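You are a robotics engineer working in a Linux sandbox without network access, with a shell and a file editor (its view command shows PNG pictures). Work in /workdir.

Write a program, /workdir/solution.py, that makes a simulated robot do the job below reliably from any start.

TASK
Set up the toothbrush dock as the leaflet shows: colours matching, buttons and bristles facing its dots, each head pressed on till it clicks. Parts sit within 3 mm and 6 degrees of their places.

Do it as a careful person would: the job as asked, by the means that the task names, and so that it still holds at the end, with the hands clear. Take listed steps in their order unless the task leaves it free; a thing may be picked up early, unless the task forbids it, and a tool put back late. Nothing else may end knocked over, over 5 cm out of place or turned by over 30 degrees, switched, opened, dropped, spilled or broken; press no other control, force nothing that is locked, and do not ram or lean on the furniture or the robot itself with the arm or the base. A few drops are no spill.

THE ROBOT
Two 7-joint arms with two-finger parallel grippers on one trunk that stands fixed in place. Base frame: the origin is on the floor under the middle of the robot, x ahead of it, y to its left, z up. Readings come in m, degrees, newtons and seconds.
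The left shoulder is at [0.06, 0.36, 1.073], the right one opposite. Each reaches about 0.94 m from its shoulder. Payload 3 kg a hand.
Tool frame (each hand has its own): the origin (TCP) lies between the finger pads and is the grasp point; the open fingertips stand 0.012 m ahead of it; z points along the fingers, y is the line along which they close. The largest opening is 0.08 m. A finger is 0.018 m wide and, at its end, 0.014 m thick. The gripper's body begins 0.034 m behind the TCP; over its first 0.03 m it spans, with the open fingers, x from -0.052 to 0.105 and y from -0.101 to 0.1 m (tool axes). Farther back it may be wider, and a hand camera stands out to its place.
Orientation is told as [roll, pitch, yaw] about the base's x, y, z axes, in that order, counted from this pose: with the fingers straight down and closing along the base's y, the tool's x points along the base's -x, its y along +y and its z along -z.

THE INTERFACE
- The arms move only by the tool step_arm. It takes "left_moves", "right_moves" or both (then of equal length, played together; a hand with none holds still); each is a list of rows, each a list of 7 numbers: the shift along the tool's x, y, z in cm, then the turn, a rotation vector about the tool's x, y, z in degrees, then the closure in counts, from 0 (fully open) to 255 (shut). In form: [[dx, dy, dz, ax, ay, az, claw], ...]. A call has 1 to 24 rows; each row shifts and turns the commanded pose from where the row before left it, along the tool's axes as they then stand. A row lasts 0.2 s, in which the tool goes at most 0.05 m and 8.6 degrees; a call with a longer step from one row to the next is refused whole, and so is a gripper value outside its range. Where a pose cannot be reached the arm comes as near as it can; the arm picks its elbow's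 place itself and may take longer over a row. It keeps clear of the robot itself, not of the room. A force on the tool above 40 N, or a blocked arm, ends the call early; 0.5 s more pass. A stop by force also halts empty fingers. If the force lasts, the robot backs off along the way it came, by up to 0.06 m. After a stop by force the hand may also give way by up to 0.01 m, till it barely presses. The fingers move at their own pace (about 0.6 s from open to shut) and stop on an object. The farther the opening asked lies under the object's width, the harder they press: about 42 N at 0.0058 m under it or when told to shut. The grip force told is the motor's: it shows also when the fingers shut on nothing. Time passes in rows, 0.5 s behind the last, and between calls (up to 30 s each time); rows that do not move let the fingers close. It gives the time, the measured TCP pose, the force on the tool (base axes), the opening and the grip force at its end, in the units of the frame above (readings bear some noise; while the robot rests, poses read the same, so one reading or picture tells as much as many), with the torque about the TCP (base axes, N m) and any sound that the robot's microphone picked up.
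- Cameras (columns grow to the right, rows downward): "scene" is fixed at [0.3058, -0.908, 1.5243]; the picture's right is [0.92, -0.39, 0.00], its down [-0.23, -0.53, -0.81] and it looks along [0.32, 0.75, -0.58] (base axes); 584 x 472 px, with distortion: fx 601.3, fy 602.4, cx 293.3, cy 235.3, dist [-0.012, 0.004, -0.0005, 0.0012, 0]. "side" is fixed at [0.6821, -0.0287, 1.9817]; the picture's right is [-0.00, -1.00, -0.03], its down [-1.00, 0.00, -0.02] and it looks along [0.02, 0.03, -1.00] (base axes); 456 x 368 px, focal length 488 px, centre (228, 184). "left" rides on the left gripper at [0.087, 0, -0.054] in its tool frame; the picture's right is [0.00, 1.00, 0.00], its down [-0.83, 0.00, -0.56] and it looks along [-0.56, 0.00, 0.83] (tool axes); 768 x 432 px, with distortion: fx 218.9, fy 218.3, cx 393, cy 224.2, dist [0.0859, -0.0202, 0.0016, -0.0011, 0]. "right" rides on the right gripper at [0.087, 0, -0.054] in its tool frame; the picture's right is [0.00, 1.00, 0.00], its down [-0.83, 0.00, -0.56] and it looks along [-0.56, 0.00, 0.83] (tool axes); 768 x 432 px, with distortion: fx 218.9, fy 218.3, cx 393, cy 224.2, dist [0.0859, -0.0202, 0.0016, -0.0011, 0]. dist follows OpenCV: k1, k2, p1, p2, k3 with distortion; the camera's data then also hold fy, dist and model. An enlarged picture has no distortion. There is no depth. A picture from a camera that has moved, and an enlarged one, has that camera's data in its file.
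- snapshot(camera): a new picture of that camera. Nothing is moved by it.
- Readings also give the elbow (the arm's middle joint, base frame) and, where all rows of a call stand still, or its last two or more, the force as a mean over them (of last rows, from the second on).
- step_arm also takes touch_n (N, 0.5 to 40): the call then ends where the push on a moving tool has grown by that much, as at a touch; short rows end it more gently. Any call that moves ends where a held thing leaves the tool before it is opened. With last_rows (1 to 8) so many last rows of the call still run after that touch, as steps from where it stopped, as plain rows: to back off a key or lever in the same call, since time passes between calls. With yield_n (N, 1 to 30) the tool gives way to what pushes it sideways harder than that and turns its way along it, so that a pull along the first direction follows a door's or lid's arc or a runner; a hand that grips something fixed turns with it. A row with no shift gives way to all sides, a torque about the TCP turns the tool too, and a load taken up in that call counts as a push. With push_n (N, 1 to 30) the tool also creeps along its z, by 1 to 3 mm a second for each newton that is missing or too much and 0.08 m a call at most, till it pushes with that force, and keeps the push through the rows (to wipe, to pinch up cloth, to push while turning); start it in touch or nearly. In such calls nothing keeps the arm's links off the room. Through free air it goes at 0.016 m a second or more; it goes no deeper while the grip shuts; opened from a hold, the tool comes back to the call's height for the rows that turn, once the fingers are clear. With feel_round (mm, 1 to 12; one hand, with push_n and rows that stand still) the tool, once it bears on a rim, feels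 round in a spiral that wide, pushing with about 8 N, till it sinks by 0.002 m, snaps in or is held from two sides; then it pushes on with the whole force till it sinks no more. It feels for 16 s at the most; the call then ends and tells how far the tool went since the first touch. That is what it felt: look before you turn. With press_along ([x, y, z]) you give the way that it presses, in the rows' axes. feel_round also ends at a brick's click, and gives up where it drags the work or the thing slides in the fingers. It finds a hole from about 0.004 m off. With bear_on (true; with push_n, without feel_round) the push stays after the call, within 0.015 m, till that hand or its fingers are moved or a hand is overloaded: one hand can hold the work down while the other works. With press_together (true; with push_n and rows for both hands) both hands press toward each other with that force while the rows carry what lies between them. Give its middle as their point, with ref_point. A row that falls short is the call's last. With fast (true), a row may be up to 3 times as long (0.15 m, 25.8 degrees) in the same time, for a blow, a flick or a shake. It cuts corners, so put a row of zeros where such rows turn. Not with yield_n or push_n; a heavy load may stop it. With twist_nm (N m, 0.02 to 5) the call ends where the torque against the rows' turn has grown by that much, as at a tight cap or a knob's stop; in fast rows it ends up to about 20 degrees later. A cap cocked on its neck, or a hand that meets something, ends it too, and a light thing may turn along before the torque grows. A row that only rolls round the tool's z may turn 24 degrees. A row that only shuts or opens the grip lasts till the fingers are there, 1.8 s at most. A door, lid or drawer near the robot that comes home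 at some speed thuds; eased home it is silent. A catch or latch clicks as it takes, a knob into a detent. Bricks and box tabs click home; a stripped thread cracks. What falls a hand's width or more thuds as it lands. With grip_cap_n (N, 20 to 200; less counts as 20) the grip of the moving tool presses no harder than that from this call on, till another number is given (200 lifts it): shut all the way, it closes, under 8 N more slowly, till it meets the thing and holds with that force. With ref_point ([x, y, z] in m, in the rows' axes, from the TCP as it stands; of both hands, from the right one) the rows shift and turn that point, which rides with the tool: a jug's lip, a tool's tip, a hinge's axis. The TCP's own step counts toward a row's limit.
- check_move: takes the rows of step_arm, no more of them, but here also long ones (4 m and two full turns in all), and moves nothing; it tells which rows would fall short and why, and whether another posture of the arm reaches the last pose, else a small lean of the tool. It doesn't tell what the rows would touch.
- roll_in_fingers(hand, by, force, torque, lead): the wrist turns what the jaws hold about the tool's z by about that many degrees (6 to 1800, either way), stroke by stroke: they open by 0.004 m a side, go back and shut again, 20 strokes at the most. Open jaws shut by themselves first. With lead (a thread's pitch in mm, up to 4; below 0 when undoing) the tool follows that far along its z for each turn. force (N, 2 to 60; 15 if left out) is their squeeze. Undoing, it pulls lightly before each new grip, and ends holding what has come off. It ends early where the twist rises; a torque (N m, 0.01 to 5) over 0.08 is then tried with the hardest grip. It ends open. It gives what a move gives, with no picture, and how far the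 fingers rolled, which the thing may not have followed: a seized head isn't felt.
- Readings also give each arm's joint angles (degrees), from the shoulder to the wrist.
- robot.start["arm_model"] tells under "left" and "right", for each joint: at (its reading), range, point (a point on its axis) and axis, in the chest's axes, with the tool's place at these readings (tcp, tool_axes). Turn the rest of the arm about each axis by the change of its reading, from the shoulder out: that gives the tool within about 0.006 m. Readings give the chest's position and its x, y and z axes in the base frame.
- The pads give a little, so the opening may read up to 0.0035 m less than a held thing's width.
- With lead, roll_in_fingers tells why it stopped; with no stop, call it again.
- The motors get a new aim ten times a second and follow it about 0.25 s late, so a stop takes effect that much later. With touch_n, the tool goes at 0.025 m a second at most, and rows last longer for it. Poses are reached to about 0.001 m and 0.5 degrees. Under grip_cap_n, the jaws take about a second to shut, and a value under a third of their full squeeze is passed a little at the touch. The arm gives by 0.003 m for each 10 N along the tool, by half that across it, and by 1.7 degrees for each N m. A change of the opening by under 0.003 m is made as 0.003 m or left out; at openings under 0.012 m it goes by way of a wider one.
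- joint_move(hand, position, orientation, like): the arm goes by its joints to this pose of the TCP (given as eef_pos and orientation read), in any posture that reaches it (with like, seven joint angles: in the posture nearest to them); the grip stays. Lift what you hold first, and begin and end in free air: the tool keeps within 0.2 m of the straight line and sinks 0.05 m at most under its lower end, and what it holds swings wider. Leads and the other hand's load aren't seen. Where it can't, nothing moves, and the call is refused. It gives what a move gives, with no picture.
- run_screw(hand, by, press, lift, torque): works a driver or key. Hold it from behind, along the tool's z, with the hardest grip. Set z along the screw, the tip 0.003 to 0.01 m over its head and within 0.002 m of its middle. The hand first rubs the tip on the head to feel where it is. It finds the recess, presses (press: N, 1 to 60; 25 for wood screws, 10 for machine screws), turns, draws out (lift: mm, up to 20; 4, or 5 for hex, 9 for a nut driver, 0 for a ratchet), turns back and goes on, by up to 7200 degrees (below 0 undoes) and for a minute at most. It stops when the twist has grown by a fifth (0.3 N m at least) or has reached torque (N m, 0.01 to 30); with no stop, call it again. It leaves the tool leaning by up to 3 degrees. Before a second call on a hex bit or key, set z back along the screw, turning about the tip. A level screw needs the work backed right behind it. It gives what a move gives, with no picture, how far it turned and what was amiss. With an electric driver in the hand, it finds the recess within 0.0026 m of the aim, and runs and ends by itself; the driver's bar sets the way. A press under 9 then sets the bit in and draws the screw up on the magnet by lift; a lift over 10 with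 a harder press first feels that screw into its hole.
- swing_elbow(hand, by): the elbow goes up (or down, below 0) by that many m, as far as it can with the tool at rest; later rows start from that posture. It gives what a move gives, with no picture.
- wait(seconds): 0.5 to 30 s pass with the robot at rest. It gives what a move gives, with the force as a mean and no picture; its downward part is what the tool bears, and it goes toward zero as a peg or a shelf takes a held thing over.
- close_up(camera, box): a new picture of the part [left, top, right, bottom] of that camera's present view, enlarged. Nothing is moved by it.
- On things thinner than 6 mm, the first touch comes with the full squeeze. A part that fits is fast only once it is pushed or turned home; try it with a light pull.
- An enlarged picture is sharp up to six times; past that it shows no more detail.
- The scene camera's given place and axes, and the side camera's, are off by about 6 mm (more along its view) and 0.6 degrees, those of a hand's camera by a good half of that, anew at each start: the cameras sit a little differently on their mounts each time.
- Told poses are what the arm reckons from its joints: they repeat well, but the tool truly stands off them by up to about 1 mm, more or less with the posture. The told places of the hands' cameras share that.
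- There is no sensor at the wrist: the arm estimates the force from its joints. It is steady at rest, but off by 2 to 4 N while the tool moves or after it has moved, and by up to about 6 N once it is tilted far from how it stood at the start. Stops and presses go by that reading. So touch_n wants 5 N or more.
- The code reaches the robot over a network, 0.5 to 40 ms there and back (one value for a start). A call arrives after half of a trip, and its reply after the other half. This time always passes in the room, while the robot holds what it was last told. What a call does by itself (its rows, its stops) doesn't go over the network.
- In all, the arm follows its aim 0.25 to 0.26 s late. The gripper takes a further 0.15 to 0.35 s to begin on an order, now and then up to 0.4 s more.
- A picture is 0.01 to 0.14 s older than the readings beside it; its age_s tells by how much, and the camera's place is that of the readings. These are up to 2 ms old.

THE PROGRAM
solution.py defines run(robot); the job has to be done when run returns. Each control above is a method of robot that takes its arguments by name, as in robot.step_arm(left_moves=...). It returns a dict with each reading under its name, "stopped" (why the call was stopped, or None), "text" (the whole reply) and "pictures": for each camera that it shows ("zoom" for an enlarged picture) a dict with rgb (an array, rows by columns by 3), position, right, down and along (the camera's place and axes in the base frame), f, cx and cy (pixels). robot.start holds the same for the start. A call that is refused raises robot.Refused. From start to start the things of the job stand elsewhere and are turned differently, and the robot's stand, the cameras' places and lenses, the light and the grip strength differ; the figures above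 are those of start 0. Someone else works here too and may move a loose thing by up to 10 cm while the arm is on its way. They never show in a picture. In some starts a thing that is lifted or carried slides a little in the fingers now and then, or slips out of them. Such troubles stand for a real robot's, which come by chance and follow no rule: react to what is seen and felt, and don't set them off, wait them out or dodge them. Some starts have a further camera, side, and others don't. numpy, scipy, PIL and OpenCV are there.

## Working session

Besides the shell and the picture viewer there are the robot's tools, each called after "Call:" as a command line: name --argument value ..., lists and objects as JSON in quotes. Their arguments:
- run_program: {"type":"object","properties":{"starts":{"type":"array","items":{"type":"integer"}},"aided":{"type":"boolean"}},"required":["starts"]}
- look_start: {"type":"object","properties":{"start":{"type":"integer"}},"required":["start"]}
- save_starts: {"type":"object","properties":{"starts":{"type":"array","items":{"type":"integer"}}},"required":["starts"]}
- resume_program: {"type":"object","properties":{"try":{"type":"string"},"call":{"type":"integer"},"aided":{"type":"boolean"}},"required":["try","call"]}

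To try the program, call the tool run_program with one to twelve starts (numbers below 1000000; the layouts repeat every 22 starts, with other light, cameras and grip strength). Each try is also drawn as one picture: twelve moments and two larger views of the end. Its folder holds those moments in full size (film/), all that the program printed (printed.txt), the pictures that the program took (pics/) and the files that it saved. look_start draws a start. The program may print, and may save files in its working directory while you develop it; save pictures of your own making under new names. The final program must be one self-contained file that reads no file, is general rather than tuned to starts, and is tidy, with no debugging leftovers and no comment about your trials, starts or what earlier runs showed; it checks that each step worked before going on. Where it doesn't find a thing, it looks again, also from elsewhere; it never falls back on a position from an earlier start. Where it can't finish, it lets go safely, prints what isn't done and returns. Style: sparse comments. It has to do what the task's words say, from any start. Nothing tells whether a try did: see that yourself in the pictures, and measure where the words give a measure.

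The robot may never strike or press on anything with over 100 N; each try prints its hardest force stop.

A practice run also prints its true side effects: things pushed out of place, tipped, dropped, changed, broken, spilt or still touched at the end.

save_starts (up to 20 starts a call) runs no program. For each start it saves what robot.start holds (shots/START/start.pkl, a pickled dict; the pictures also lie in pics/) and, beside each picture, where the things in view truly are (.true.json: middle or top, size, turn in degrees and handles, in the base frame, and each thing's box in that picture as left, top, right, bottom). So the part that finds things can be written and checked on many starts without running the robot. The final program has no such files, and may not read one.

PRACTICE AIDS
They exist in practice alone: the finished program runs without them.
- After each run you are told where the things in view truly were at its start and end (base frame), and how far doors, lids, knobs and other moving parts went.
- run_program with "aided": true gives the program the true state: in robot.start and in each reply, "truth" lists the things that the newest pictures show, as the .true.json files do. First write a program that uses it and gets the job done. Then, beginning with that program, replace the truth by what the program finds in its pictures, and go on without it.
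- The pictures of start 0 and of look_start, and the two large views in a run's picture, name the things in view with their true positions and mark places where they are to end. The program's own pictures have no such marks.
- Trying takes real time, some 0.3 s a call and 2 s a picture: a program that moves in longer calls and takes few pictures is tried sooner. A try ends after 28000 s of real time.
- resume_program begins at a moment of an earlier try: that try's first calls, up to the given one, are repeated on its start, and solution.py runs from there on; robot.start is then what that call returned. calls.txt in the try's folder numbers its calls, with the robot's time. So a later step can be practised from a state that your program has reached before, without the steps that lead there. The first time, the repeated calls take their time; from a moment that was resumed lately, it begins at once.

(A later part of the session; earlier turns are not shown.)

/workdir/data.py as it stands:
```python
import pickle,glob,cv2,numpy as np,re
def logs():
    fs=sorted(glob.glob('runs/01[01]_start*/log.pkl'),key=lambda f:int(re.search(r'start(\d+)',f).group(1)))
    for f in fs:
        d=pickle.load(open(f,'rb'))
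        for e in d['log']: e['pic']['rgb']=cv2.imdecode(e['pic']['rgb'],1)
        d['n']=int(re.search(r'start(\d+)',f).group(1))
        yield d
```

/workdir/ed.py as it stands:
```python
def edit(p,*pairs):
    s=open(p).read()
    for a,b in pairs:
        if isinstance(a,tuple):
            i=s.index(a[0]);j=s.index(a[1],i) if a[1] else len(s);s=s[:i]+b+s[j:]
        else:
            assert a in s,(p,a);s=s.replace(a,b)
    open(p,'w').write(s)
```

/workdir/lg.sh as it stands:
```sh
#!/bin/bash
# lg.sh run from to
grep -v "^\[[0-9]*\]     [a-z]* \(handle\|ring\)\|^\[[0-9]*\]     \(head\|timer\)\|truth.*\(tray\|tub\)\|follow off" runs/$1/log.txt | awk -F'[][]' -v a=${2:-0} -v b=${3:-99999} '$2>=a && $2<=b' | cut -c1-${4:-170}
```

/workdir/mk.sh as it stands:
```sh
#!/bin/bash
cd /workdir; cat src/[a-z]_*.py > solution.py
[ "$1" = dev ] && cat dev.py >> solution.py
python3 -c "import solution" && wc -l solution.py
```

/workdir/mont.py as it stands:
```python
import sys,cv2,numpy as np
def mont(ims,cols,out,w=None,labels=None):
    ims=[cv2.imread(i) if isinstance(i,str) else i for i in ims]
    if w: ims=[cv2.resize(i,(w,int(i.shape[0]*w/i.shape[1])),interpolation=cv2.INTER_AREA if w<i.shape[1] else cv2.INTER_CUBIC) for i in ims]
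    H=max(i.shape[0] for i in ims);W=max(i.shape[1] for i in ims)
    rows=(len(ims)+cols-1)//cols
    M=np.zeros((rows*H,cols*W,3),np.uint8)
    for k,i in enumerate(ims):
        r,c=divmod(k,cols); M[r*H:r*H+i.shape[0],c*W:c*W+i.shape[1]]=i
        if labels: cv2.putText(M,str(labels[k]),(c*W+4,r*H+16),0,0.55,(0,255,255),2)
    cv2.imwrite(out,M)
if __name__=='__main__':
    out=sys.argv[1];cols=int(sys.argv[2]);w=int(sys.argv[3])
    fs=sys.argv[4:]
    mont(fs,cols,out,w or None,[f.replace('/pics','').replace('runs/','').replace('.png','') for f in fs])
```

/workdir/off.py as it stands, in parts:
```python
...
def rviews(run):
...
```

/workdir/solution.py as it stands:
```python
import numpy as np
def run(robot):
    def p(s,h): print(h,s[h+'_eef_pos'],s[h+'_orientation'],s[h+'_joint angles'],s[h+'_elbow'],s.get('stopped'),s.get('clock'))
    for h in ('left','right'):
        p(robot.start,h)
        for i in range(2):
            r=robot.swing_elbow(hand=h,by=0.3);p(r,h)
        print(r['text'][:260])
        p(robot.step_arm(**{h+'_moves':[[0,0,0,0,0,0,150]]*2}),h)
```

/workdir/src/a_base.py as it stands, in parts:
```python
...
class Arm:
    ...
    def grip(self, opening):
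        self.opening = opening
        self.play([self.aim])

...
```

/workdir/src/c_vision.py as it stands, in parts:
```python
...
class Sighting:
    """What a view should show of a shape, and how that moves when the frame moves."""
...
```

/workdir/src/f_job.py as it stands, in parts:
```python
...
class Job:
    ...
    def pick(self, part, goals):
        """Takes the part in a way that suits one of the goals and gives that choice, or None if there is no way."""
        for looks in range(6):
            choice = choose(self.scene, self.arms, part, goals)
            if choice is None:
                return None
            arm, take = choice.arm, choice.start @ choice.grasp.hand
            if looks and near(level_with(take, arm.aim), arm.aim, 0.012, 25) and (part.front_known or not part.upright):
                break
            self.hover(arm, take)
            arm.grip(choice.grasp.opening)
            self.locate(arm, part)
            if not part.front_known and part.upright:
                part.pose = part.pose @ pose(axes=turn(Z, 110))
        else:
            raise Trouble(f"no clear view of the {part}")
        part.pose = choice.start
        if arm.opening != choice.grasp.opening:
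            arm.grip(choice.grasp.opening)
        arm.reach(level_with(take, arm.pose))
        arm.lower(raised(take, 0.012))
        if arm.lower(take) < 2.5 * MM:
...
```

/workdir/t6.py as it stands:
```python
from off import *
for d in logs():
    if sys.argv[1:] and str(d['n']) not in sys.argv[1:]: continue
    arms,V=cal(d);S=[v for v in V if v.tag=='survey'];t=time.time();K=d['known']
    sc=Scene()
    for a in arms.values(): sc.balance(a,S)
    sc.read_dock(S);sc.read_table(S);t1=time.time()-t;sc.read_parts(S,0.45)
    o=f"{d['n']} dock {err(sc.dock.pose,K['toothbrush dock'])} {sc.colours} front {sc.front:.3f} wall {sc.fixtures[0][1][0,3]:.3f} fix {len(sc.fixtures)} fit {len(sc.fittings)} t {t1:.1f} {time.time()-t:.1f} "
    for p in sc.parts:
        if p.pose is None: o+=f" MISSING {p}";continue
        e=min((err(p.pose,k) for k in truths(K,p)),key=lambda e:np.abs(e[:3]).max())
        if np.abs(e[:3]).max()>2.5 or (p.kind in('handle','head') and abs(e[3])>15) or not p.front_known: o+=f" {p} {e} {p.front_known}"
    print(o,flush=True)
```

```bash
cd /workdir && python3 - <<'E'
from ed import edit
edit('src/f_job.py',
('''            arm.grip(choice.grasp.opening)
            if arm.width < choice.grasp.width / 2:
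                part.not_at.append(part.middle)
''','''            if arm.width < 0.7 * choice.grasp.width:
                part.not_at.append(part.middle)
            arm.grip(choice.grasp.opening)
'''))
E
time python3 t6.py 0 1 2 3 4 5 8 9 13 15 17 19; ./mk.sh dev
```

```text
0 dock [-0.2  1.  -0.  -0.2] ['blue', 'pink', 'green', 'orange'] front 0.564 wall 0.938 fix 2 fit 13 t 6.3 13.6 
1 dock [0.6 0.5 0.  0.5] ['blue', 'pink', 'green', 'orange'] front 0.514 wall 0.880 fix 2 fit 13 t 6.1 15.2 
2 dock [-0.3 -0.2 -0.  -0.2] ['blue', 'pink', 'green', 'orange'] front 0.564 wall 0.921 fix 2 fit 13 t 6.3 14.3 
3 dock [-0.2 -1.2  0.   0.1] ['blue', 'pink', 'green', 'orange'] front 0.514 wall 0.879 fix 2 fit 13 t 6.3 14.3 
4 dock [ 0.8 -0.5 -0.   0.1] ['blue', 'pink', 'green', 'orange'] front 0.564 wall 0.920 fix 2 fit 13 t 6.4 13.9 
5 dock [-0.8  0.5 -0.   0.2] ['blue', 'pink', 'green', 'orange'] front 0.564 wall 0.916 fix 2 fit 13 t 6.2 13.6 
8 dock [ 0.1  0.4 -0.  -0.2] ['blue', 'pink', 'green', 'orange'] front 0.514 wall 0.867 fix 2 fit 13 t 6.0 65.5  head [ 3.4  0.9 -2.3  9.3] True head [ 3.7  1.  -1.7  6. ] True head [ 2.1  2.7 -1.8 17.3] True
9 dock [-1.1  0.3 -0.  -0.2] ['blue', 'pink', 'green', 'orange'] front 0.514 wall 0.897 fix 2 fit 13 t 6.5 14.5 
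13 dock [-1.4  1.3 -0.  -0.5] ['blue', 'pink', 'green', 'orange'] front 0.564 wall 0.918 fix 1 fit 13 t 6.4 16.2  blue ring [ -0.8   2.7  -0.  -91. ] True pink ring [ -1.6   2.8  -0.  103. ] True orange ring [-2.6  3.5  0.  68. ] True head [-3.   1.  -1.9 -3.4] True head [-3.8  1.6 -2.1 28.1] True
15 dock [-0.3  0.4 -0.   0. ] ['blue', 'pink', 'green', 'orange'] front 0.564 wall 0.910 fix 2 fit 13 t 6.2 13.3 
17 dock [ 0.6 -0.3 -0.   0.3] ['blue', 'pink', 'green', 'orange'] front 0.564 wall 0.934 fix 1 fit 13 t 6.6 14.7 
19 dock [-1.1 -0.7 -0.  -0.2] ['blue', 'pink', 'green', 'orange'] front 0.562 wall 0.906 fix 2 fit 13 t 6.5 13.7 
1577 solution.py
real	3m46.070s
user	6m3.752s
sys	0m0.625s
```

Call:
run_program --starts '[11,15,16,17,18,19,1,35]' --aided true

```text
start 11: the program ran to its end; ended at 652 s after 377 calls; force stops 0; side effects: none; picture: runs/019_start11/film.png
truly, at the start (base frame, m): toothbrush dock middle [0.702, -0.111, 0.755], turned -38.0 degrees; blue toothbrush handle middle [0.737, 0.245, 0.82], turned -62.0 degrees; blue marker ring middle [0.696, -0.47, 0.75], turned 138.0 degrees; pink toothbrush handle middle [0.659, 0.13, 0.82], turned -127.0 degrees; pink marker ring middle [0.676, -0.532, 0.744], turned -111.0 degrees; green toothbrush handle middle [0.744, 0.135, 0.82], turned -77.0 degrees; green marker ring middle [0.654, -0.305, 0.75], turned -92.0 degrees; orange toothbrush handle middle [0.653, 0.24, 0.82], turned -37.0 degrees; orange marker ring middle [0.689, -0.414, 0.75], turned 109.0 degrees; sand timer middle [0.826, 0.196, 0.791], turned -87.0 degrees; brush head middle [0.772, -0.308, 0.792], turned -112.0 degrees; brush head middle [0.77, -0.357, 0.792], turned -77.0 degrees; brush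 head middle [0.769, -0.406, 0.792], turned -57.0 degrees; brush head middle [0.767, -0.452, 0.792], turned -102.0 degrees; brush head tray middle [0.711, -0.379, 0.753], turned -92.0 degrees; handle tray middle [0.741, 0.19, 0.753], turned -87.0 degrees
truly, at the end (base frame, m): toothbrush dock middle [0.67, -0.083, 0.755], turned 60.0 degrees; blue toothbrush handle middle [0.616, -0.164, 0.822], turned 60.0 degrees; blue marker ring middle [0.616, -0.164, 0.87], turned 169.0 degrees; pink toothbrush handle middle [0.64, -0.122, 0.822], turned 61.0 degrees; pink marker ring middle [0.64, -0.121, 0.87], turned -111.0 degrees; green toothbrush handle middle [0.665, -0.08, 0.822], turned 61.0 degrees; green marker ring middle [0.665, -0.08, 0.87], turned -71.0 degrees; orange toothbrush handle middle [0.689, -0.039, 0.822], turned 59.0 degrees; orange marker ring middle [0.689, -0.039, 0.87], turned 138.0 degrees; sand timer middle [0.712, 0.002, 0.793], turned -137.0 degrees; brush head middle [0.69, -0.04, 0.919], turned 61.0 degrees; brush head middle [0.666, -0.081, 0.918], turned 60.0 degrees; brush head middle [0.642, -0.122, 0.918], turned 59.0 degrees; brush head middle [0.618, -0.165, 0.918], turned 60.0 degrees; brush head tray middle [0.711, -0.379, 0.753], turned -92.0 degrees
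The dock is set up.
calls 377 pics 71 real 841 cpu 49

start 15: the program ran to its end; ended at 636 s after 388 calls; force stops 0; side effects: none; picture: runs/019_start15/film.png
truly, at the start (base frame, m): toothbrush dock middle [0.749, 0.029, 0.755], turned 138.0 degrees; blue toothbrush handle middle [0.758, 0.36, 0.82], turned -60.0 degrees; blue marker ring middle [0.743, -0.418, 0.744], turned -135.0 degrees; pink toothbrush handle middle [0.683, 0.243, 0.82], turned -125.0 degrees; pink marker ring middle [0.663, -0.434, 0.744], turned -80.0 degrees; green toothbrush handle middle [0.767, 0.25, 0.82], turned -75.0 degrees; green marker ring middle [0.705, -0.218, 0.75], turned -90.0 degrees; orange toothbrush handle middle [0.673, 0.352, 0.82], turned -35.0 degrees; orange marker ring middle [0.645, -0.331, 0.75], turned 107.0 degrees; sand timer middle [0.847, 0.313, 0.791], turned -85.0 degrees; brush head middle [0.823, -0.217, 0.792], turned -110.0 degrees; brush head middle [0.823, -0.266, 0.792], turned -75.0 degrees; brush head middle [0.824, -0.315, 0.792], turned -55.0 degrees; brush head middle [0.823, -0.362, 0.792], turned -100.0 degrees; handle tray middle [0.763, 0.305, 0.753], turned -85.0 degrees
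truly, at the end (base frame, m): toothbrush dock middle [0.67, 0.01, 0.755], turned 90.0 degrees; blue toothbrush handle middle [0.664, -0.087, 0.822], turned 91.0 degrees; blue marker ring middle [0.664, -0.087, 0.87], turned -109.0 degrees; pink toothbrush handle middle [0.663, -0.039, 0.822], turned 90.0 degrees; pink marker ring middle [0.663, -0.039, 0.87], turned -50.0 degrees; green toothbrush handle middle [0.663, 0.009, 0.822], turned 88.0 degrees; green marker ring middle [0.664, 0.009, 0.87], turned -78.0 degrees; orange toothbrush handle middle [0.664, 0.057, 0.822], turned 90.0 degrees; orange marker ring middle [0.664, 0.057, 0.87], turned 136.0 degrees; sand timer middle [0.664, 0.105, 0.793], turned -116.0 degrees; brush head middle [0.665, 0.057, 0.918], turned 90.0 degrees; brush head middle [0.665, 0.009, 0.918], turned 90.0 degrees; brush head middle [0.665, -0.039, 0.917], turned 91.0 degrees; brush head middle [0.666, -0.087, 0.917], turned 91.0 degrees
The dock is set up.
calls 388 pics 73 real 825 cpu 49

start 16: the program ran to its end; ended at 709 s after 398 calls; force stops 0; side effects: none; picture: runs/019_start16/film.png
truly, at the start (base frame, m): toothbrush dock middle [0.784, -0.007, 0.755], turned -18.0 degrees; blue toothbrush handle middle [0.775, 0.324, 0.82], turned -76.0 degrees; blue marker ring middle [0.668, -0.321, 0.75], turned 55.0 degrees; pink toothbrush handle middle [0.671, 0.232, 0.82], turned -141.0 degrees; pink marker ring middle [0.751, -0.31, 0.75], turned -43.0 degrees; green toothbrush handle middle [0.754, 0.216, 0.82], turned -91.0 degrees; green marker ring middle [0.704, -0.219, 0.75], turned -87.0 degrees; orange toothbrush handle middle [0.692, 0.34, 0.82], turned -51.0 degrees; orange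 marker ring middle [0.776, -0.256, 0.75], turned 91.0 degrees; sand timer middle [0.848, 0.253, 0.791], turned -101.0 degrees; brush head middle [0.822, -0.211, 0.792], turned -107.0 degrees; brush head middle [0.825, -0.26, 0.792], turned -72.0 degrees; brush head middle [0.828, -0.309, 0.792], turned -52.0 degrees; brush head middle [0.83, -0.355, 0.792], turned -97.0 degrees; brush head tray middle [0.768, -0.287, 0.753], turned -87.0 degrees; clothes airer middle [0.55, 1.0, 0.649], turned -90.0 degrees
truly, at the end (base frame, m): toothbrush dock middle [0.669, 0.0, 0.755], turned 90.0 degrees; blue toothbrush handle middle [0.663, -0.096, 0.822], turned 90.0 degrees; blue marker ring middle [0.663, -0.096, 0.87], turned 74.0 degrees; pink toothbrush handle middle [0.662, -0.049, 0.822], turned 90.0 degrees; pink marker ring middle [0.663, -0.049, 0.87], turned -24.0 degrees; green toothbrush handle middle [0.663, 0.0, 0.822], turned 88.0 degrees; green marker ring middle [0.662, -0.001, 0.87], turned -119.0 degrees; orange toothbrush handle middle [0.663, 0.048, 0.822], turned 90.0 degrees; orange marker ring middle [0.662, 0.048, 0.87], turned 95.0 degrees; sand timer middle [0.663, 0.095, 0.793], turned -132.0 degrees; brush head middle [0.665, 0.048, 0.918], turned 90.0 degrees; brush head middle [0.664, 0.0, 0.917], turned 90.0 degrees; brush head middle [0.664, -0.049, 0.917], turned 90.0 degrees; brush head middle [0.665, -0.096, 0.917], turned 90.0 degrees
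Trouble: the dock was not gripped.
The dock is set up.
calls 398 pics 77 real 922 cpu 72

start 17: the program ran to its end; ended at 1006 s after 540 calls; force stops 0; side effects: none; picture: runs/019_start17/film.png
truly, at the start (base frame, m): toothbrush dock middle [0.68, -0.132, 0.755], turned 108.0 degrees; blue toothbrush handle middle [0.786, 0.197, 0.82], turned -62.0 degrees; blue marker ring middle [0.717, -0.41, 0.75], turned 31.0 degrees; pink toothbrush handle middle [0.708, 0.082, 0.82], turned -127.0 degrees; pink marker ring middle [0.736, -0.49, 0.75], turned 141.0 degrees; green toothbrush handle middle [0.793, 0.087, 0.82], turned -77.0 degrees; green marker ring middle [0.68, -0.373, 0.75], turned -88.0 degrees; orange toothbrush handle middle [0.701, 0.191, 0.82], turned -37.0 degrees; orange marker ring middle [0.651, -0.538, 0.75], turned 35.0 degrees; sand timer middle [0.874, 0.147, 0.791], turned -87.0 degrees; brush head middle [0.798, -0.367, 0.792], turned -108.0 degrees; brush head middle [0.8, -0.417, 0.792], turned -73.0 degrees; brush head middle [0.802, -0.465, 0.792], turned -53.0 degrees; brush head middle [0.804, -0.512, 0.792], turned -98.0 degrees; handle tray middle [0.789, 0.142, 0.753], turned -87.0 degrees; brush head tray middle [0.743, -0.442, 0.753], turned -88.0 degrees
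truly, at the end (base frame, m): toothbrush dock middle [0.688, -0.114, 0.755], turned 45.0 degrees; blue toothbrush handle middle [0.617, -0.178, 0.822], turned 45.0 degrees; blue marker ring middle [0.617, -0.177, 0.87], turned 56.0 degrees; pink toothbrush handle middle [0.65, -0.143, 0.822], turned 45.0 degrees; pink marker ring middle [0.65, -0.143, 0.87], turned 166.0 degrees; green toothbrush handle middle [0.684, -0.11, 0.822], turned 46.0 degrees; green marker ring middle [0.684, -0.11, 0.87], turned -64.0 degrees; orange toothbrush handle middle [0.717, -0.075, 0.822], turned 46.0 degrees; orange marker ring middle [0.717, -0.075, 0.87], turned 121.0 degrees; sand timer middle [0.751, -0.041, 0.793], turned -162.0 degrees; brush head middle [0.718, -0.076, 0.918], turned 46.0 degrees; brush head middle [0.686, -0.111, 0.917], turned 45.0 degrees; brush head middle [0.651, -0.145, 0.918], turned 46.0 degrees; brush head middle [0.618, -0.179, 0.918], turned 45.0 degrees; brush head tray middle [0.743, -0.442, 0.753], turned -88.0 degrees
Trouble: the dock is not where it was.
Trouble: the green handle is not where it was.
Trouble: the green handle is not where it was.
Trouble: the green handle is not where it was.
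Trouble: the green handle is not where it was.
The dock is set up.
calls 540 pics 119 real 1221 cpu 127

start 18: the program ran to its end; ended at 621 s after 372 calls; force stops 0; side effects: none; picture: runs/019_start18/film.png
truly, at the start (base frame, m): toothbrush dock middle [0.682, -0.063, 0.755], turned -173.0 degrees; blue toothbrush handle middle [0.745, 0.35, 0.82], turned -61.0 degrees; blue marker ring middle [0.727, -0.319, 0.75], turned -125.0 degrees; pink toothbrush handle middle [0.668, 0.235, 0.82], turned -126.0 degrees; pink marker ring middle [0.662, -0.364, 0.75], turned 138.0 degrees; green toothbrush handle middle [0.753, 0.24, 0.82], turned -76.0 degrees; green marker ring middle [0.664, -0.269, 0.75], turned -92.0 degrees; orange toothbrush handle middle [0.661, 0.345, 0.82], turned -36.0 degrees; orange marker ring middle [0.609, -0.34, 0.75], turned 77.0 degrees; sand timer middle [0.834, 0.301, 0.791], turned -86.0 degrees; brush head middle [0.783, -0.272, 0.792], turned -112.0 degrees; brush head middle [0.781, -0.321, 0.792], turned -77.0 degrees; brush head middle [0.78, -0.369, 0.792], turned -57.0 degrees; brush head middle [0.778, -0.416, 0.792], turned -102.0 degrees; handle tray middle [0.749, 0.295, 0.753], turned -86.0 degrees; brush head tray middle [0.722, -0.343, 0.753], turned -92.0 degrees
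truly, at the end (base frame, m): toothbrush dock middle [0.65, -0.01, 0.755], turned 90.0 degrees; blue toothbrush handle middle [0.643, -0.106, 0.822], turned 90.0 degrees; blue marker ring middle [0.643, -0.106, 0.87], turned -137.0 degrees; pink toothbrush handle middle [0.643, -0.058, 0.822], turned 90.0 degrees; pink marker ring middle [0.643, -0.058, 0.87], turned 171.0 degrees; green toothbrush handle middle [0.644, -0.01, 0.822], turned 89.0 degrees; green marker ring middle [0.644, -0.01, 0.87], turned -72.0 degrees; orange toothbrush handle middle [0.645, 0.038, 0.822], turned 91.0 degrees; orange marker ring middle [0.645, 0.038, 0.87], turned 118.0 degrees; sand timer middle [0.645, 0.086, 0.793], turned -117.0 degrees; brush head middle [0.647, 0.038, 0.917], turned 90.0 degrees; brush head middle [0.646, -0.01, 0.917], turned 90.0 degrees; brush head middle [0.645, -0.058, 0.917], turned 90.0 degrees; brush head middle [0.646, -0.106, 0.918], turned 90.0 degrees; brush head tray middle [0.722, -0.343, 0.753], turned -92.0 degrees
The dock is set up.
calls 372 pics 71 real 800 cpu 49

start 19: the program ran to its end; ended at 644 s after 383 calls; force stops 0; side effects: none; picture: runs/019_start19/film.png
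truly, at the start (base frame, m): toothbrush dock middle [0.741, 0.035, 0.755], turned -14.0 degrees; blue toothbrush handle middle [0.754, 0.39, 0.82], turned -60.0 degrees; blue marker ring middle [0.747, -0.393, 0.75], turned 57.0 degrees; pink toothbrush handle middle [0.679, 0.273, 0.82], turned -125.0 degrees; pink marker ring middle [0.853, -0.371, 0.75], turned -158.0 degrees; green toothbrush handle middle [0.764, 0.281, 0.82], turned -75.0 degrees; green marker ring middle [0.692, -0.224, 0.75], turned -88.0 degrees; orange toothbrush handle middle [0.669, 0.383, 0.82], turned -35.0 degrees; orange marker ring middle [0.732, -0.336, 0.75], turned 18.0 degrees; sand timer middle [0.844, 0.343, 0.791], turned -85.0 degrees; brush head middle [0.81, -0.219, 0.792], turned -108.0 degrees; brush head middle [0.812, -0.268, 0.792], turned -73.0 degrees; brush head middle [0.814, -0.316, 0.792], turned -53.0 degrees; brush head middle [0.815, -0.363, 0.792], turned -98.0 degrees; clothes airer middle [0.55, 1.0, 0.649], turned -90.0 degrees; brush head tray middle [0.754, -0.294, 0.753], turned -88.0 degrees
truly, at the end (base frame, m): toothbrush dock middle [0.68, 0.019, 0.755], turned 90.0 degrees; blue toothbrush handle middle [0.674, -0.077, 0.822], turned 90.0 degrees; blue marker ring middle [0.674, -0.077, 0.87], turned 88.0 degrees; pink toothbrush handle middle [0.673, -0.029, 0.822], turned 90.0 degrees; pink marker ring middle [0.673, -0.029, 0.87], turned -129.0 degrees; green toothbrush handle middle [0.674, 0.02, 0.822], turned 88.0 degrees; green marker ring middle [0.674, 0.019, 0.87], turned -108.0 degrees; orange toothbrush handle middle [0.674, 0.068, 0.822], turned 90.0 degrees; orange marker ring middle [0.674, 0.068, 0.87], turned 50.0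 degrees; sand timer middle [0.675, 0.116, 0.793], turned -116.0 degrees; brush head middle [0.676, 0.068, 0.917], turned 90.0 degrees; brush head middle [0.675, -0.029, 0.918], turned 89.0 degrees; brush head middle [0.676, -0.077, 0.918], turned 91.0 degrees; brush head middle [0.676, 0.02, 0.917], turned 89.0 degrees
The dock is set up.
calls 383 pics 73 real 856 cpu 51

start 1: the program ran to its end; ended at 624 s after 370 calls; force stops 0; side effects: none; picture: runs/019_start1/film.png
truly, at the start (base frame, m): toothbrush dock middle [0.697, -0.126, 0.755], turned 16.0 degrees; blue toothbrush handle middle [0.74, 0.194, 0.82], turned -67.0 degrees; blue marker ring middle [0.71, -0.481, 0.75], turned 109.0 degrees; pink toothbrush handle middle [0.65, 0.088, 0.82], turned -132.0 degrees; pink marker ring middle [0.706, -0.363, 0.75], turned -172.0 degrees; green toothbrush handle middle [0.735, 0.084, 0.82], turned -82.0 degrees; green marker ring middle [0.656, -0.311, 0.75], turned -90.0 degrees; orange toothbrush handle middle [0.655, 0.198, 0.82], turned -42.0 degrees; orange marker ring middle [0.717, -0.42, 0.75], turned 117.0 degrees; sand timer middle [0.822, 0.135, 0.791], turned -92.0 degrees; brush head middle [0.775, -0.311, 0.792], turned -110.0 degrees; brush head middle [0.774, -0.361, 0.792], turned -75.0 degrees; brush head middle [0.774, -0.409, 0.792], turned -55.0 degrees; brush head middle [0.774, -0.456, 0.792], turned -100.0 degrees; brush head tray middle [0.716, -0.384, 0.753], turned -90.0 degrees; clothes airer middle [0.5, 0.9, 0.649], turned -90.0 degrees
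truly, at the end (base frame, m): toothbrush dock middle [0.668, -0.114, 0.755], turned 45.0 degrees; blue toothbrush handle middle [0.596, -0.177, 0.822], turned 45.0 degrees; blue marker ring middle [0.596, -0.177, 0.87], turned 112.0 degrees; pink toothbrush handle middle [0.63, -0.144, 0.822], turned 46.0 degrees; pink marker ring middle [0.629, -0.144, 0.87], turned -147.0 degrees; green toothbrush handle middle [0.664, -0.109, 0.822], turned 45.0 degrees; green marker ring middle [0.664, -0.109, 0.87], turned -76.0 degrees; orange toothbrush handle middle [0.698, -0.076, 0.822], turned 45.0 degrees; orange marker ring middle [0.698, -0.075, 0.87], turned 136.0 degrees; sand timer middle [0.732, -0.042, 0.793], turned -158.0 degrees; brush head middle [0.699, -0.077, 0.918], turned 45.0 degrees; brush head middle [0.665, -0.111, 0.918], turned 44.0 degrees; brush head middle [0.631, -0.145, 0.918], turned 45.0 degrees; brush head middle [0.597, -0.178, 0.917], turned 44.0 degrees; brush head tray middle [0.716, -0.384, 0.753], turned -90.0 degrees
The dock is set up.
calls 370 pics 71 real 788 cpu 57

start 35: the program ran to its end; ended at 752 s after 417 calls; force stops 0; side effects: none; picture: runs/019_start35/film.png
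truly, at the start (base frame, m): toothbrush dock middle [0.759, -0.123, 0.755], turned -167.0 degrees; blue toothbrush handle middle [0.739, 0.237, 0.82], turned -48.0 degrees; blue marker ring middle [0.653, -0.376, 0.75], turned 1.0 degrees; pink toothbrush handle middle [0.69, 0.107, 0.82], turned -113.0 degrees; pink marker ring middle [0.65, -0.472, 0.75], turned 167.0 degrees; green toothbrush handle middle [0.772, 0.132, 0.82], turned -63.0 degrees; green marker ring middle [0.705, -0.318, 0.75], turned -90.0 degrees; orange toothbrush handle middle [0.658, 0.212, 0.82], turned -23.0 degrees; orange marker ring middle [0.706, -0.531, 0.744], turned -158.0 degrees; sand timer middle [0.837, 0.209, 0.791], turned -73.0 degrees; brush head middle [0.823, -0.318, 0.792], turned -110.0 degrees; brush head middle [0.823, -0.367, 0.792], turned -75.0 degrees; brush head middle [0.823, -0.415, 0.792], turned -55.0 degrees; brush head middle [0.823, -0.462, 0.792], turned -100.0 degrees; handle tray middle [0.755, 0.184, 0.753], turned -73.0 degrees
truly, at the end (base frame, m): toothbrush dock middle [0.69, -0.093, 0.755], turned 60.0 degrees; blue toothbrush handle middle [0.636, -0.174, 0.822], turned 59.0 degrees; blue marker ring middle [0.637, -0.174, 0.87], turned 21.0 degrees; pink toothbrush handle middle [0.66, -0.132, 0.822], turned 59.0 degrees; pink marker ring middle [0.661, -0.132, 0.87], turned -163.0 degrees; green toothbrush handle middle [0.684, -0.09, 0.822], turned 61.0 degrees; green marker ring middle [0.685, -0.091, 0.87], turned 74.0 degrees; orange toothbrush handle middle [0.708, -0.049, 0.822], turned 61.0 degrees; orange marker ring middle [0.708, -0.048, 0.87], turned -139.0 degrees; sand timer middle [0.733, -0.008, 0.793], turned -124.0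 degrees; brush head middle [0.71, -0.049, 0.917], turned 60.0 degrees; brush head middle [0.686, -0.091, 0.918], turned 60.0 degrees; brush head middle [0.662, -0.133, 0.917], turned 60.0 degrees; brush head middle [0.638, -0.174, 0.918], turned 60.0 degrees
Trouble: the green handle is not where it was.
The dock is set up.
calls 417 pics 82 real 951 cpu 72
```

```bash
cd /workdir && grep -h -B4 -A1 "TROUBLE" runs/019_start{16,17,35}/log.txt | cut -c1-190; grep -c elbow runs/019_*/log.txt; grep -h elbow runs/019_start11/log.txt | head -12
```

```text
[51]   choose dock right cost 1.5 open 34 tilt 12 in-part -180 take h72 put h-180  0.1s
[53]   lower [ 0.3  0.  -0.2] 0.2 F [-1.3 -1.3  2. ]
[54]    REPLY step_arm {'touch_n': 7} stopped in row 2 (right hand): TOUCH | 
[54]   lower [ 0.7 -0.3 10.8] 0.2 F [-0.3  0.   3.7]
[54] TROUBLE the dock was not gripped
[58]   follow off left [-0.8  2.  -1.9] 0.3
--
[42]   choose dock right cost 0.6 open 34 tilt 0 in-part 0 take h18 put h-45  0.0s
[45]   elbow left [33.7, -34.0, -33.0] -> [7.1, -28.7, -9.2] [-0.0182, 0.3831, 1.389] [0.1 0.5 0.5] 0.1
[48]   grip 34 -> 34.0
[49]       truth toothbrush dock [0.748, -0.182, 0.755] h 18.0 tilt 0 foot 0.74
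[49] TROUBLE the dock is not where it was
[49]   locate dock 0.17/0.00 [674.3, -133.9, 770.3] h18.3 t0.0 moved [0. 0. 0.] 0.0 True
--
[212]   seat 0.83/0.69 moved [0.  0.5 0. ] foot off [-0.  -1.2 13.4] 0.2
[214]   lower [0.  0.5 1.1] 0.3 F [-0.1  0.1  0.3]
[215]   grip 31 -> 31.2
[217]       truth green marker ring [0.684, -0.11, 0.87] h -153.0 tilt 0 foot 0.866
[217] TROUBLE the green handle is not where it was
[217]   seat 0.68/0.23 moved [0. 0. 0.] foot off  
--
[248]   seat 0.85/0.53 moved [-0.2 -0.2  0. ] foot off [-0.1  0.3 12.7] 0.2
[250]   lower [-0.1  0.6  0.1] 0.2 F [-0.6 -0.7  1.3]
[251]   grip 31 -> 31.0
[253]       truth green marker ring [0.684, -0.11, 0.87] h -155.0 tilt 0 foot 0.866
[253] TROUBLE the green handle is not where it was
[253]   seat 0.78/0.12 moved [0. 0. 0.] foot off  
--
[285]   seat 0.86/0.56 moved [0.1 0.4 0. ] foot off [-0.5 -0.6 13.9] 0.1
[287]   lower [-0.3 -0.2  1. ] 0.1 F [ 0.2 -0.5  0.8]
[288]   grip 31 -> 31.4
[290]       truth green marker ring [0.685, -0.11, 0.87] h -154.0 tilt 0 foot 0.866
[290] TROUBLE the green handle is not where it was
[290]   seat 0.88/0.11 moved [0. 0. 0.] foot off  
--
[319]   seat 0.84/0.61 moved [ 0.1  0.6 -0. ] foot off [ 0.  -0.7 12.9] 0.4
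[321]   lower [ 0.4 -0.2  0.1] 0.2 F [0.1 0.2 0.4]
[322]   grip 31 -> 31.2
[323]   follow off right [-0.4  1.8 -1.5] 0.3
[324] TROUBLE the green handle is not where it was
[324]   seat 0.87/0.12 moved [0. 0. 0.] foot off  
--
[187]   grip 0 -> 19.8
[190]   elbow right [2.4, 34.1, 25.0] -> [11.3, 32.2, 14.2] [0.288, -0.2941, 1.2979] [-0.1  0.   0.1] 0.0
[191]       truth green marker ring [0.687, -0.09, 0.926] h -160.0 tilt 0 foot 0.922
[191]   in hand green ring 0.92/0.93 0.94/0.95 w 19.8 change [-0.5  0.4  0. ] [-0.  0. -0.]
[191] TROUBLE the green handle is not where it was
[191]   seat 0.72/0.16 moved [0. 0. 0.] foot off [ 0.7  0.7 55.8] 0.2
runs/019_start1/log.txt:9
runs/019_start11/log.txt:9
runs/019_start15/log.txt:11
runs/019_start16/log.txt:13
runs/019_start17/log.txt:14
runs/019_start18/log.txt:8
runs/019_start19/log.txt:9
runs/019_start35/log.txt:16
[38]   elbow left [15.5, 39.8, 27.4] -> [23.5, 37.7, 16.7] [0.2849, 0.236, 1.275] [0.1 0.1 0.1] 0.1
[45]   elbow left [27.1, -32.1, -27.3] -> [17.1, -29.9, -18.3] [-0.0182, 0.411, 1.3859] [0. 0. 0.] 0.0
[56]   elbow right [6.0, 47.7, 23.4] -> [12.5, 45.9, 15.6] [0.3308, -0.2771, 1.236] [0.  0.2 0.1] 0.0
[74]   elbow left [25.4, 53.6, 28.9] -> [30.9, 51.4, 19.5] [0.3002, 0.1851, 1.209] [-0.1  0.1  0.3] 0.0
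[98]   elbow right [-21.0, 45.1, 54.0] -> [3.1, 32.6, 22.4] [0.2919, -0.3161, 1.2981] [-0.1  0.1  0. ] 0.1
[121]   elbow left [8.3, 54.6, 43.0] -> [26.3, 46.6, 14.1] [0.3059, 0.2162, 1.2321] [-0.2 -0.2  0. ] 0.5
[150]   elbow left [16.4, 45.5, 23.1] -> [25.0, 43.5, 10.5] [0.3041, 0.2289, 1.246] [-0.1 -0.1  0.1] 0.0
[183]   elbow right [0.6, 31.9, 28.4] -> [10.9, 29.6, 16.2] [0.277, -0.2949, 1.3078] [-0.1  0.3  0.3] 0.1
[244]   elbow right [2.1, 41.9, 33.1] -> [9.5, 39.2, 21.8] [0.3108, -0.287, 1.2688] [-0.3  0.2  0. ] 0.2
```

```bash
cd /workdir && python3 mont.py /tmp/a.png 2 700 runs/019_start17/v0217_verify.jpg runs/019_start17/v0290_verify.jpg runs/019_start35/v0191_held.jpg runs/019_start16/v00{48,49,50,51}_locate.jpg 2>&1 | tail -3; ls runs/019_start17/v02[19]* runs/019_start35/v019* runs/019_start16/v00[45]*; ./lg.sh 019_start16 40 110; ./lg.sh 019_start17 324 360
```

```text
    if w: ims=[cv2.resize(i,(w,int(i.shape[0]*w/i.shape[1])),interpolation=cv2.INTER_AREA if w<i.shape[1] else cv2.INTER_CUBIC) for i in ims]
                                   ^^^^^^^
AttributeError: 'NoneType' object has no attribute 'shape'
runs/019_start16/v0051_locate.jpg
runs/019_start17/v0212_held.jpg
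runs/019_start17/v0217_verify.jpg
runs/019_start17/v0290_verify.jpg
runs/019_start35/v0191_held.jpg
runs/019_start35/v0193_held.jpg
runs/019_start35/v0197_held.jpg
[42]   elbow left [2.5, 33.8, 30.7] -> [9.8, 31.7, 21.7] [0.2831, 0.2911, 1.3011] [0.  0.1 0.2] 0.0
[46] calib left 0.7404 1.00/0.00 1.00/0.00 0.89/0.00 0.99/0.00 1.00/0.00 1.00/0.00 0.91/0.00 1.00/0.00
[46] SURVEY table 0.7404 front 0.564 dock [786.5, -0.4, 770.4] h-108.2 t0.0 fixtures 2 [[-0.59, 2.85, 2.28, 0.45, 0.11, -0.07], [-1.68, -0.32, -8.93, -0.07, 0.13, 0.14]]
[46]   choose dock right cost 2.2 open 34 tilt 12 in-part 180 take h72 put h180  0.1s
[50]   grip 34 -> 34.0
[51]       truth toothbrush leaflet [1.054, -0.058, 0.873] h -176.0 tilt 0 foot 0.74
[51]   locate dock 0.99/0.00 [786.7, -1.3, 770.4] h-108.4 t0.0 moved [ 0.2 -0.8  0. ] 0.2 True
[51]   choose dock right cost 1.5 open 34 tilt 12 in-part -180 take h72 put h-180  0.1s
[53]   lower [ 0.3  0.  -0.2] 0.2 F [-1.3 -1.3  2. ]
[54]    REPLY step_arm {'touch_n': 7} stopped in row 2 (right hand): TOUCH | 
[54]   lower [ 0.7 -0.3 10.8] 0.2 F [-0.3  0.   3.7]
[54] TROUBLE the dock was not gripped
[65]   elbow left [22.7, -30.7, -23.6] -> [14.1, -29.2, -15.9] [-0.0169, 0.4029, 1.388] [0.3 0.  0.1] 0.0
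[67]   grip 80 -> 80.0
[73] SURVEY table 0.7404 front 0.564 dock [787.0, -1.1, 770.4] h-108.3 t0.0 fixtures 2 [[-0.59, 2.85, 2.28, 0.45, 0.11, -0.07], [-1.68, -0.32, -8.93, -0.07, 0.13, 0.14]]
[73]   choose dock left cost 3.8 open 34 tilt 0 in-part 0 take h-108 put h0  0.0s
[78]   grip 34 -> 33.5
[79]   locate dock 0.89/0.00 [786.5, -0.7, 770.4] h-108.3 t0.0 moved [-0.6  0.4 -0. ] 0.0 True
[79]   choose dock left cost 2.9 open 34 tilt 0 in-part 0 take h-108 put h0  0.0s
[81]   lower [ 0.1  0.7 -0. ] 0.3 F [0.2 2.5 2.3]
[82]   lower [ 0.2 -0.8  0.3] 0.3 F [-2.7  2.1  1.5]
[83]   grip 0 -> 26.4
[87]   lower [-1.1 -0.1  1.6] 0.2 F [-0.2  0.5 -7.9]
[88]   grip 34 -> 33.4
[90]       truth toothbrush dock [0.669, 0.0, 0.755] h 0.0 tilt 0 foot 0.74
[90]   locate dock 0.94/0.00 [663.2, 0.2, 770.4] h0.0 t0.0 moved [-0.8  0.2  0. ] 0.0 True
[90] INSTALL handle 0 clock None
[90]   choose blue handle left cost 2.2 open 34 tilt 0 in-part -170 take h24 put h-170  0.2s
[92]   elbow left [24.5, 41.3, -28.4] -> [18.2, 39.4, -19.9] [0.3161, 0.3048, 1.2679] [-0.1 -0.2  0. ] 0.1
[93]   grip 34 -> 33.4
[94]   locate blue handle 0.89/0.90 0.93/0.00 [775.6, 324.0, 746.5] h-166.2 t0.1 moved [ 0.5  0.3 -0. ] 0.4 True
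[94]   choose blue handle left cost 1.9 open 34 tilt 0 in-part -170 take h24 put h-170  0.2s
[96]   lower [0.3 0.4 0.4] 0.2 F [-0.9  1.7  1.4]
[97]   lower [ 0.3  0.2 -0.1] 0.4 F [-0.6  1.8  1.2]
[98]   grip 0 -> 22.1
[102]       truth blue toothbrush handle [0.663, -0.096, 0.874] h 1.0 tilt 0 foot 0.8
[102]   in hand blue handle 0.89/0.94 0.99/0.00 w 22.1 change [0.1 0.4 0.1] [ 0.2 -0.1 -0.2]
[102]   seat 0.99/0.00 moved [ 0.1 -0.8  0. ] foot off [-0.7  0.9 51.1] 0.4
[104]   lower [0.2 0.2 0.3] 0.4 F [-1.1  0.2  0.8]
[105]       truth blue toothbrush handle [0.664, -0.096, 0.85] h 0.0 tilt 0 foot 0.776
[105]   in hand blue handle 0.88/0.94 1.00/0.00 w 22.1 change [ 0.1  0.1 -0. ] [ 0.  -0.  -0.1]
[105]   seat 0.99/0.00 moved [-0.1  0.2  0. ] foot off [ 1.1  0.3 27.4] 0.4
[107]   lower [-0.5 -0.3 -0.3] 0.4 F [1.1 1.3 0. ]
[108]   grip 34 -> 34.1
[110]       truth blue toothbrush handle [0.663, -0.096, 0.822] h 0.0 tilt 0 foot 0.748
[110]   seat 0.74/0.00 moved [ 0.  -0.1  0. ] foot off  
[110]   VERIFY blue handle 0.91/0.89 0.94/0.00 0.50/0.84 [0.2 0.6 0. ] yaw 0.0 tilt 0.0 0
[110] INSTALL handle 1 clock None
[110]   choose pink handle left cost 3.9 open 34 tilt 0 in-part -120 take h8 put h-120  0.5s
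[324] TROUBLE the green handle is not where it was
[324]   seat 0.87/0.12 moved [0. 0. 0.] foot off  
[324]   VERIFY green ring  [0. 0. 0.] yaw 0.0 tilt 0.0 None
[334]   grip 80 -> 80.0
[340] SURVEY table 0.7403 front 0.564 dock [683.5, -109.8, 770.3] h-44.8 t0.0 fixtures 1 [[6.42, 1.92, -1.58, -0.04, 0.38, -0.18], [0.72, 6.77, 3.1, 0.03, -0.47, -0.12]]
[340] INSTALL ring 2 clock None
[340]   choose green ring right cost 1.5 open 31 tilt 0 in-part -180 take h45 put h45  0.1s
[342]   grip 31 -> 31.6
[343]   locate green ring 0.95/0.51 [684.2, -109.7, 866.1] h-44.8 t0.0 moved [0.5 1.  0.5] 0.0 True
[343]   choose green ring right cost 1.0 open 31 tilt 0 in-part -180 take h45 put h45  0.1s
[345]   lower [-0.4 -0.1  0.1] 0.2 F [-1.  -0.1 -0.2]
[346]   lower [ 0.2 -0.5  0.2] 0.2 F [0.1 0.  1. ]
[347]   grip 0 -> 19.2
[350]       truth green marker ring [0.683, -0.107, 0.926] h -153.0 tilt 0 foot 0.922
[350]   in hand green ring 0.92/0.90 0.94/0.91 w 19.4 change [-0.1  0.5  0. ] [-0.   0.1 -0. ]
[350]   seat 0.72/0.25 moved [ 0.1 -0.1 -0. ] foot off [-1.8  2.7 55.7] 0.1
[352]   lower [-0.1  0.2 -0.3] 0.2 F [0.5 1.1 0.6]
[353]       truth green marker ring [0.684, -0.11, 0.883] h -153.0 tilt 0 foot 0.879
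[353]   in hand green ring 0.87/0.95 0.87/0.94 w 19.4 change [-0.1  0.  -0. ] [ 0. -0. -0.]
[353]   seat 0.86/0.61 moved [-0.   0.2 -0. ] foot off [ 0.   0.  12.9] 0.1
[355]   lower [0.2 0.1 0.1] 0.2 F [ 0.1 -0.3  0.5]
[356]   grip 31 -> 31.4
[358]       truth green marker ring [0.685, -0.11, 0.87] h -153.0 tilt 0 foot 0.866
[358]   seat 0.96/0.14 moved [-0.2 -0.  -0. ] foot off  
[358]   VERIFY green ring 0.92/0.49 0.36/0.84 [ 0.2 -0.   0. ] yaw 0.0 tilt 0.0 2
[358] INSTALL ring 1 clock None
[358]   choose pink ring right cost 2.4 open 31 tilt 12 in-part -180 take h10 put h35  0.7s
```

```bash
cd /workdir && python3 mont.py /tmp/a.png 2 700 runs/019_start17/v0217_verify.jpg runs/019_start17/v0290_verify.jpg runs/019_start35/v0191_held.jpg runs/019_start16/v0051_locate.jpg
```

```text
(no output)
```

View /tmp/a.png

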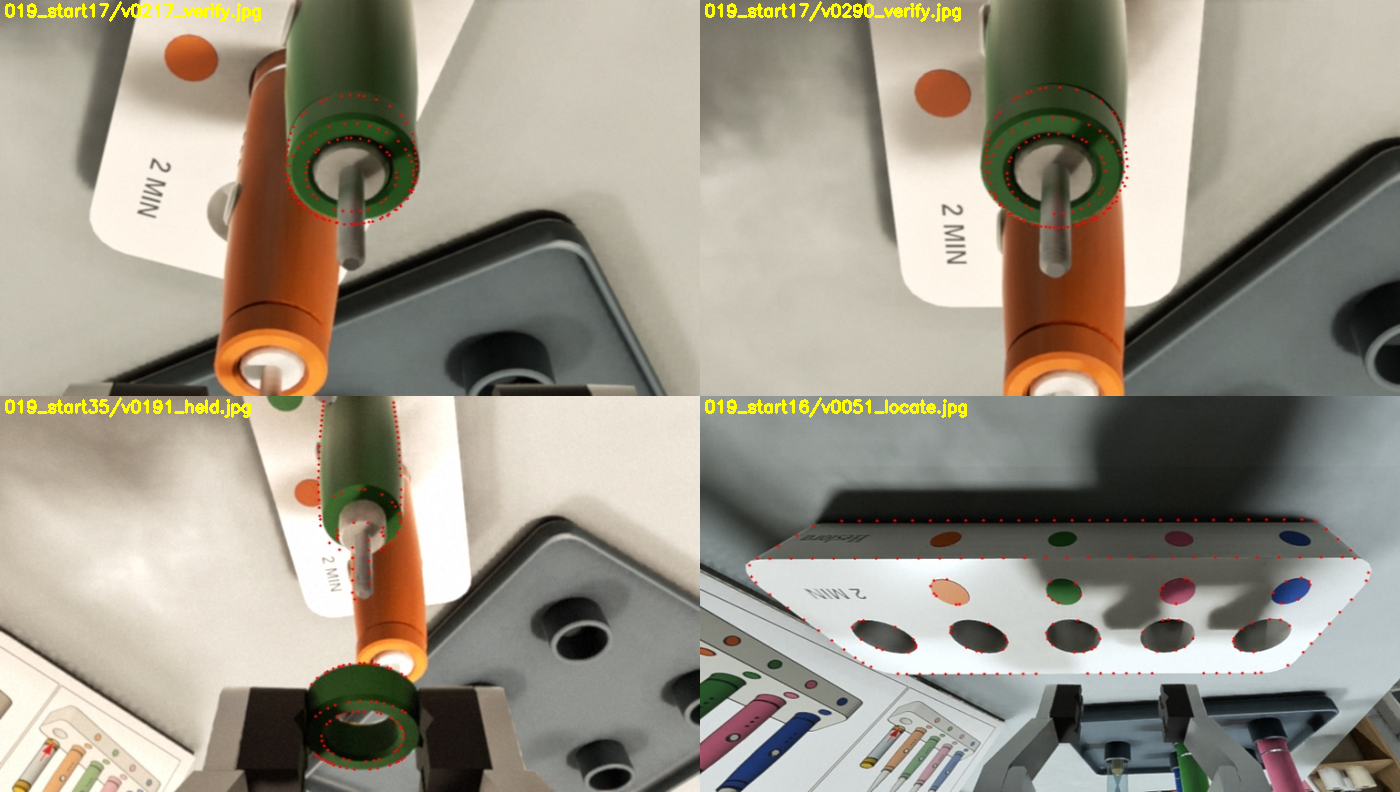

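```bash
cd /workdir && cat > t16.py <<'E'
from off import *
for run,n in (('019_start17',217),('019_start17',290),('019_start17',212),('019_start35',191)):
    v=[v for v in rviews(run) if v.n==n][0]
    T=[T for a,T,h in v.e['things'] if a=='green handle'][0]
    s=Sighting(v,SHAPES['handle'],T,T,());px=s.pixels[s.count:]
    hsv=v.pick(cv2.cvtColor(cv2.GaussianBlur(v.rgb,None,.7)*v.arm.gains,cv2.COLOR_RGB2HSV),px)
    print(run,n,len(px),v.arm.gains,[np.percentile(hsv[:,i],[10,50,90]).round(2) for i in range(3)], v.rgb[60,60],v.rgb[200,700] if v.rgb.shape[1]>700 else '')
E
python3 t16.py
```

```text
019_start17 217 89 [0.9454987  0.98387593 1.0799499 ] [array([ 82.81,  92.97, 108.99]), array([0.21, 0.32, 0.55]), array([48.9 , 68.7 , 90.16])] [173. 167. 151.] [205. 199. 185.]
019_start17 290 76 [0.9511043 0.9831711 1.0735675] [array([ 82.12,  91.24, 100.32]), array([0.19, 0.29, 0.52]), array([44.86, 70.42, 88.74])] [130. 124. 110.] [17. 16. 11.]
019_start17 212 97 [0.9454987  0.98387593 1.0799499 ] [array([ 92.15, 100.98, 109.89]), array([0.28, 0.41, 0.67]), array([37.31, 55.78, 79.14])] [201. 195. 181.] [203. 197. 183.]
019_start35 191 135 [0.9428211  0.99289024 1.0727396 ] [array([ 69.97,  83.25, 101.88]), array([0.22, 0.32, 0.52]), array([ 56.79,  72.74, 102.27])] [174. 161. 144.] [113. 115. 110.]
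```

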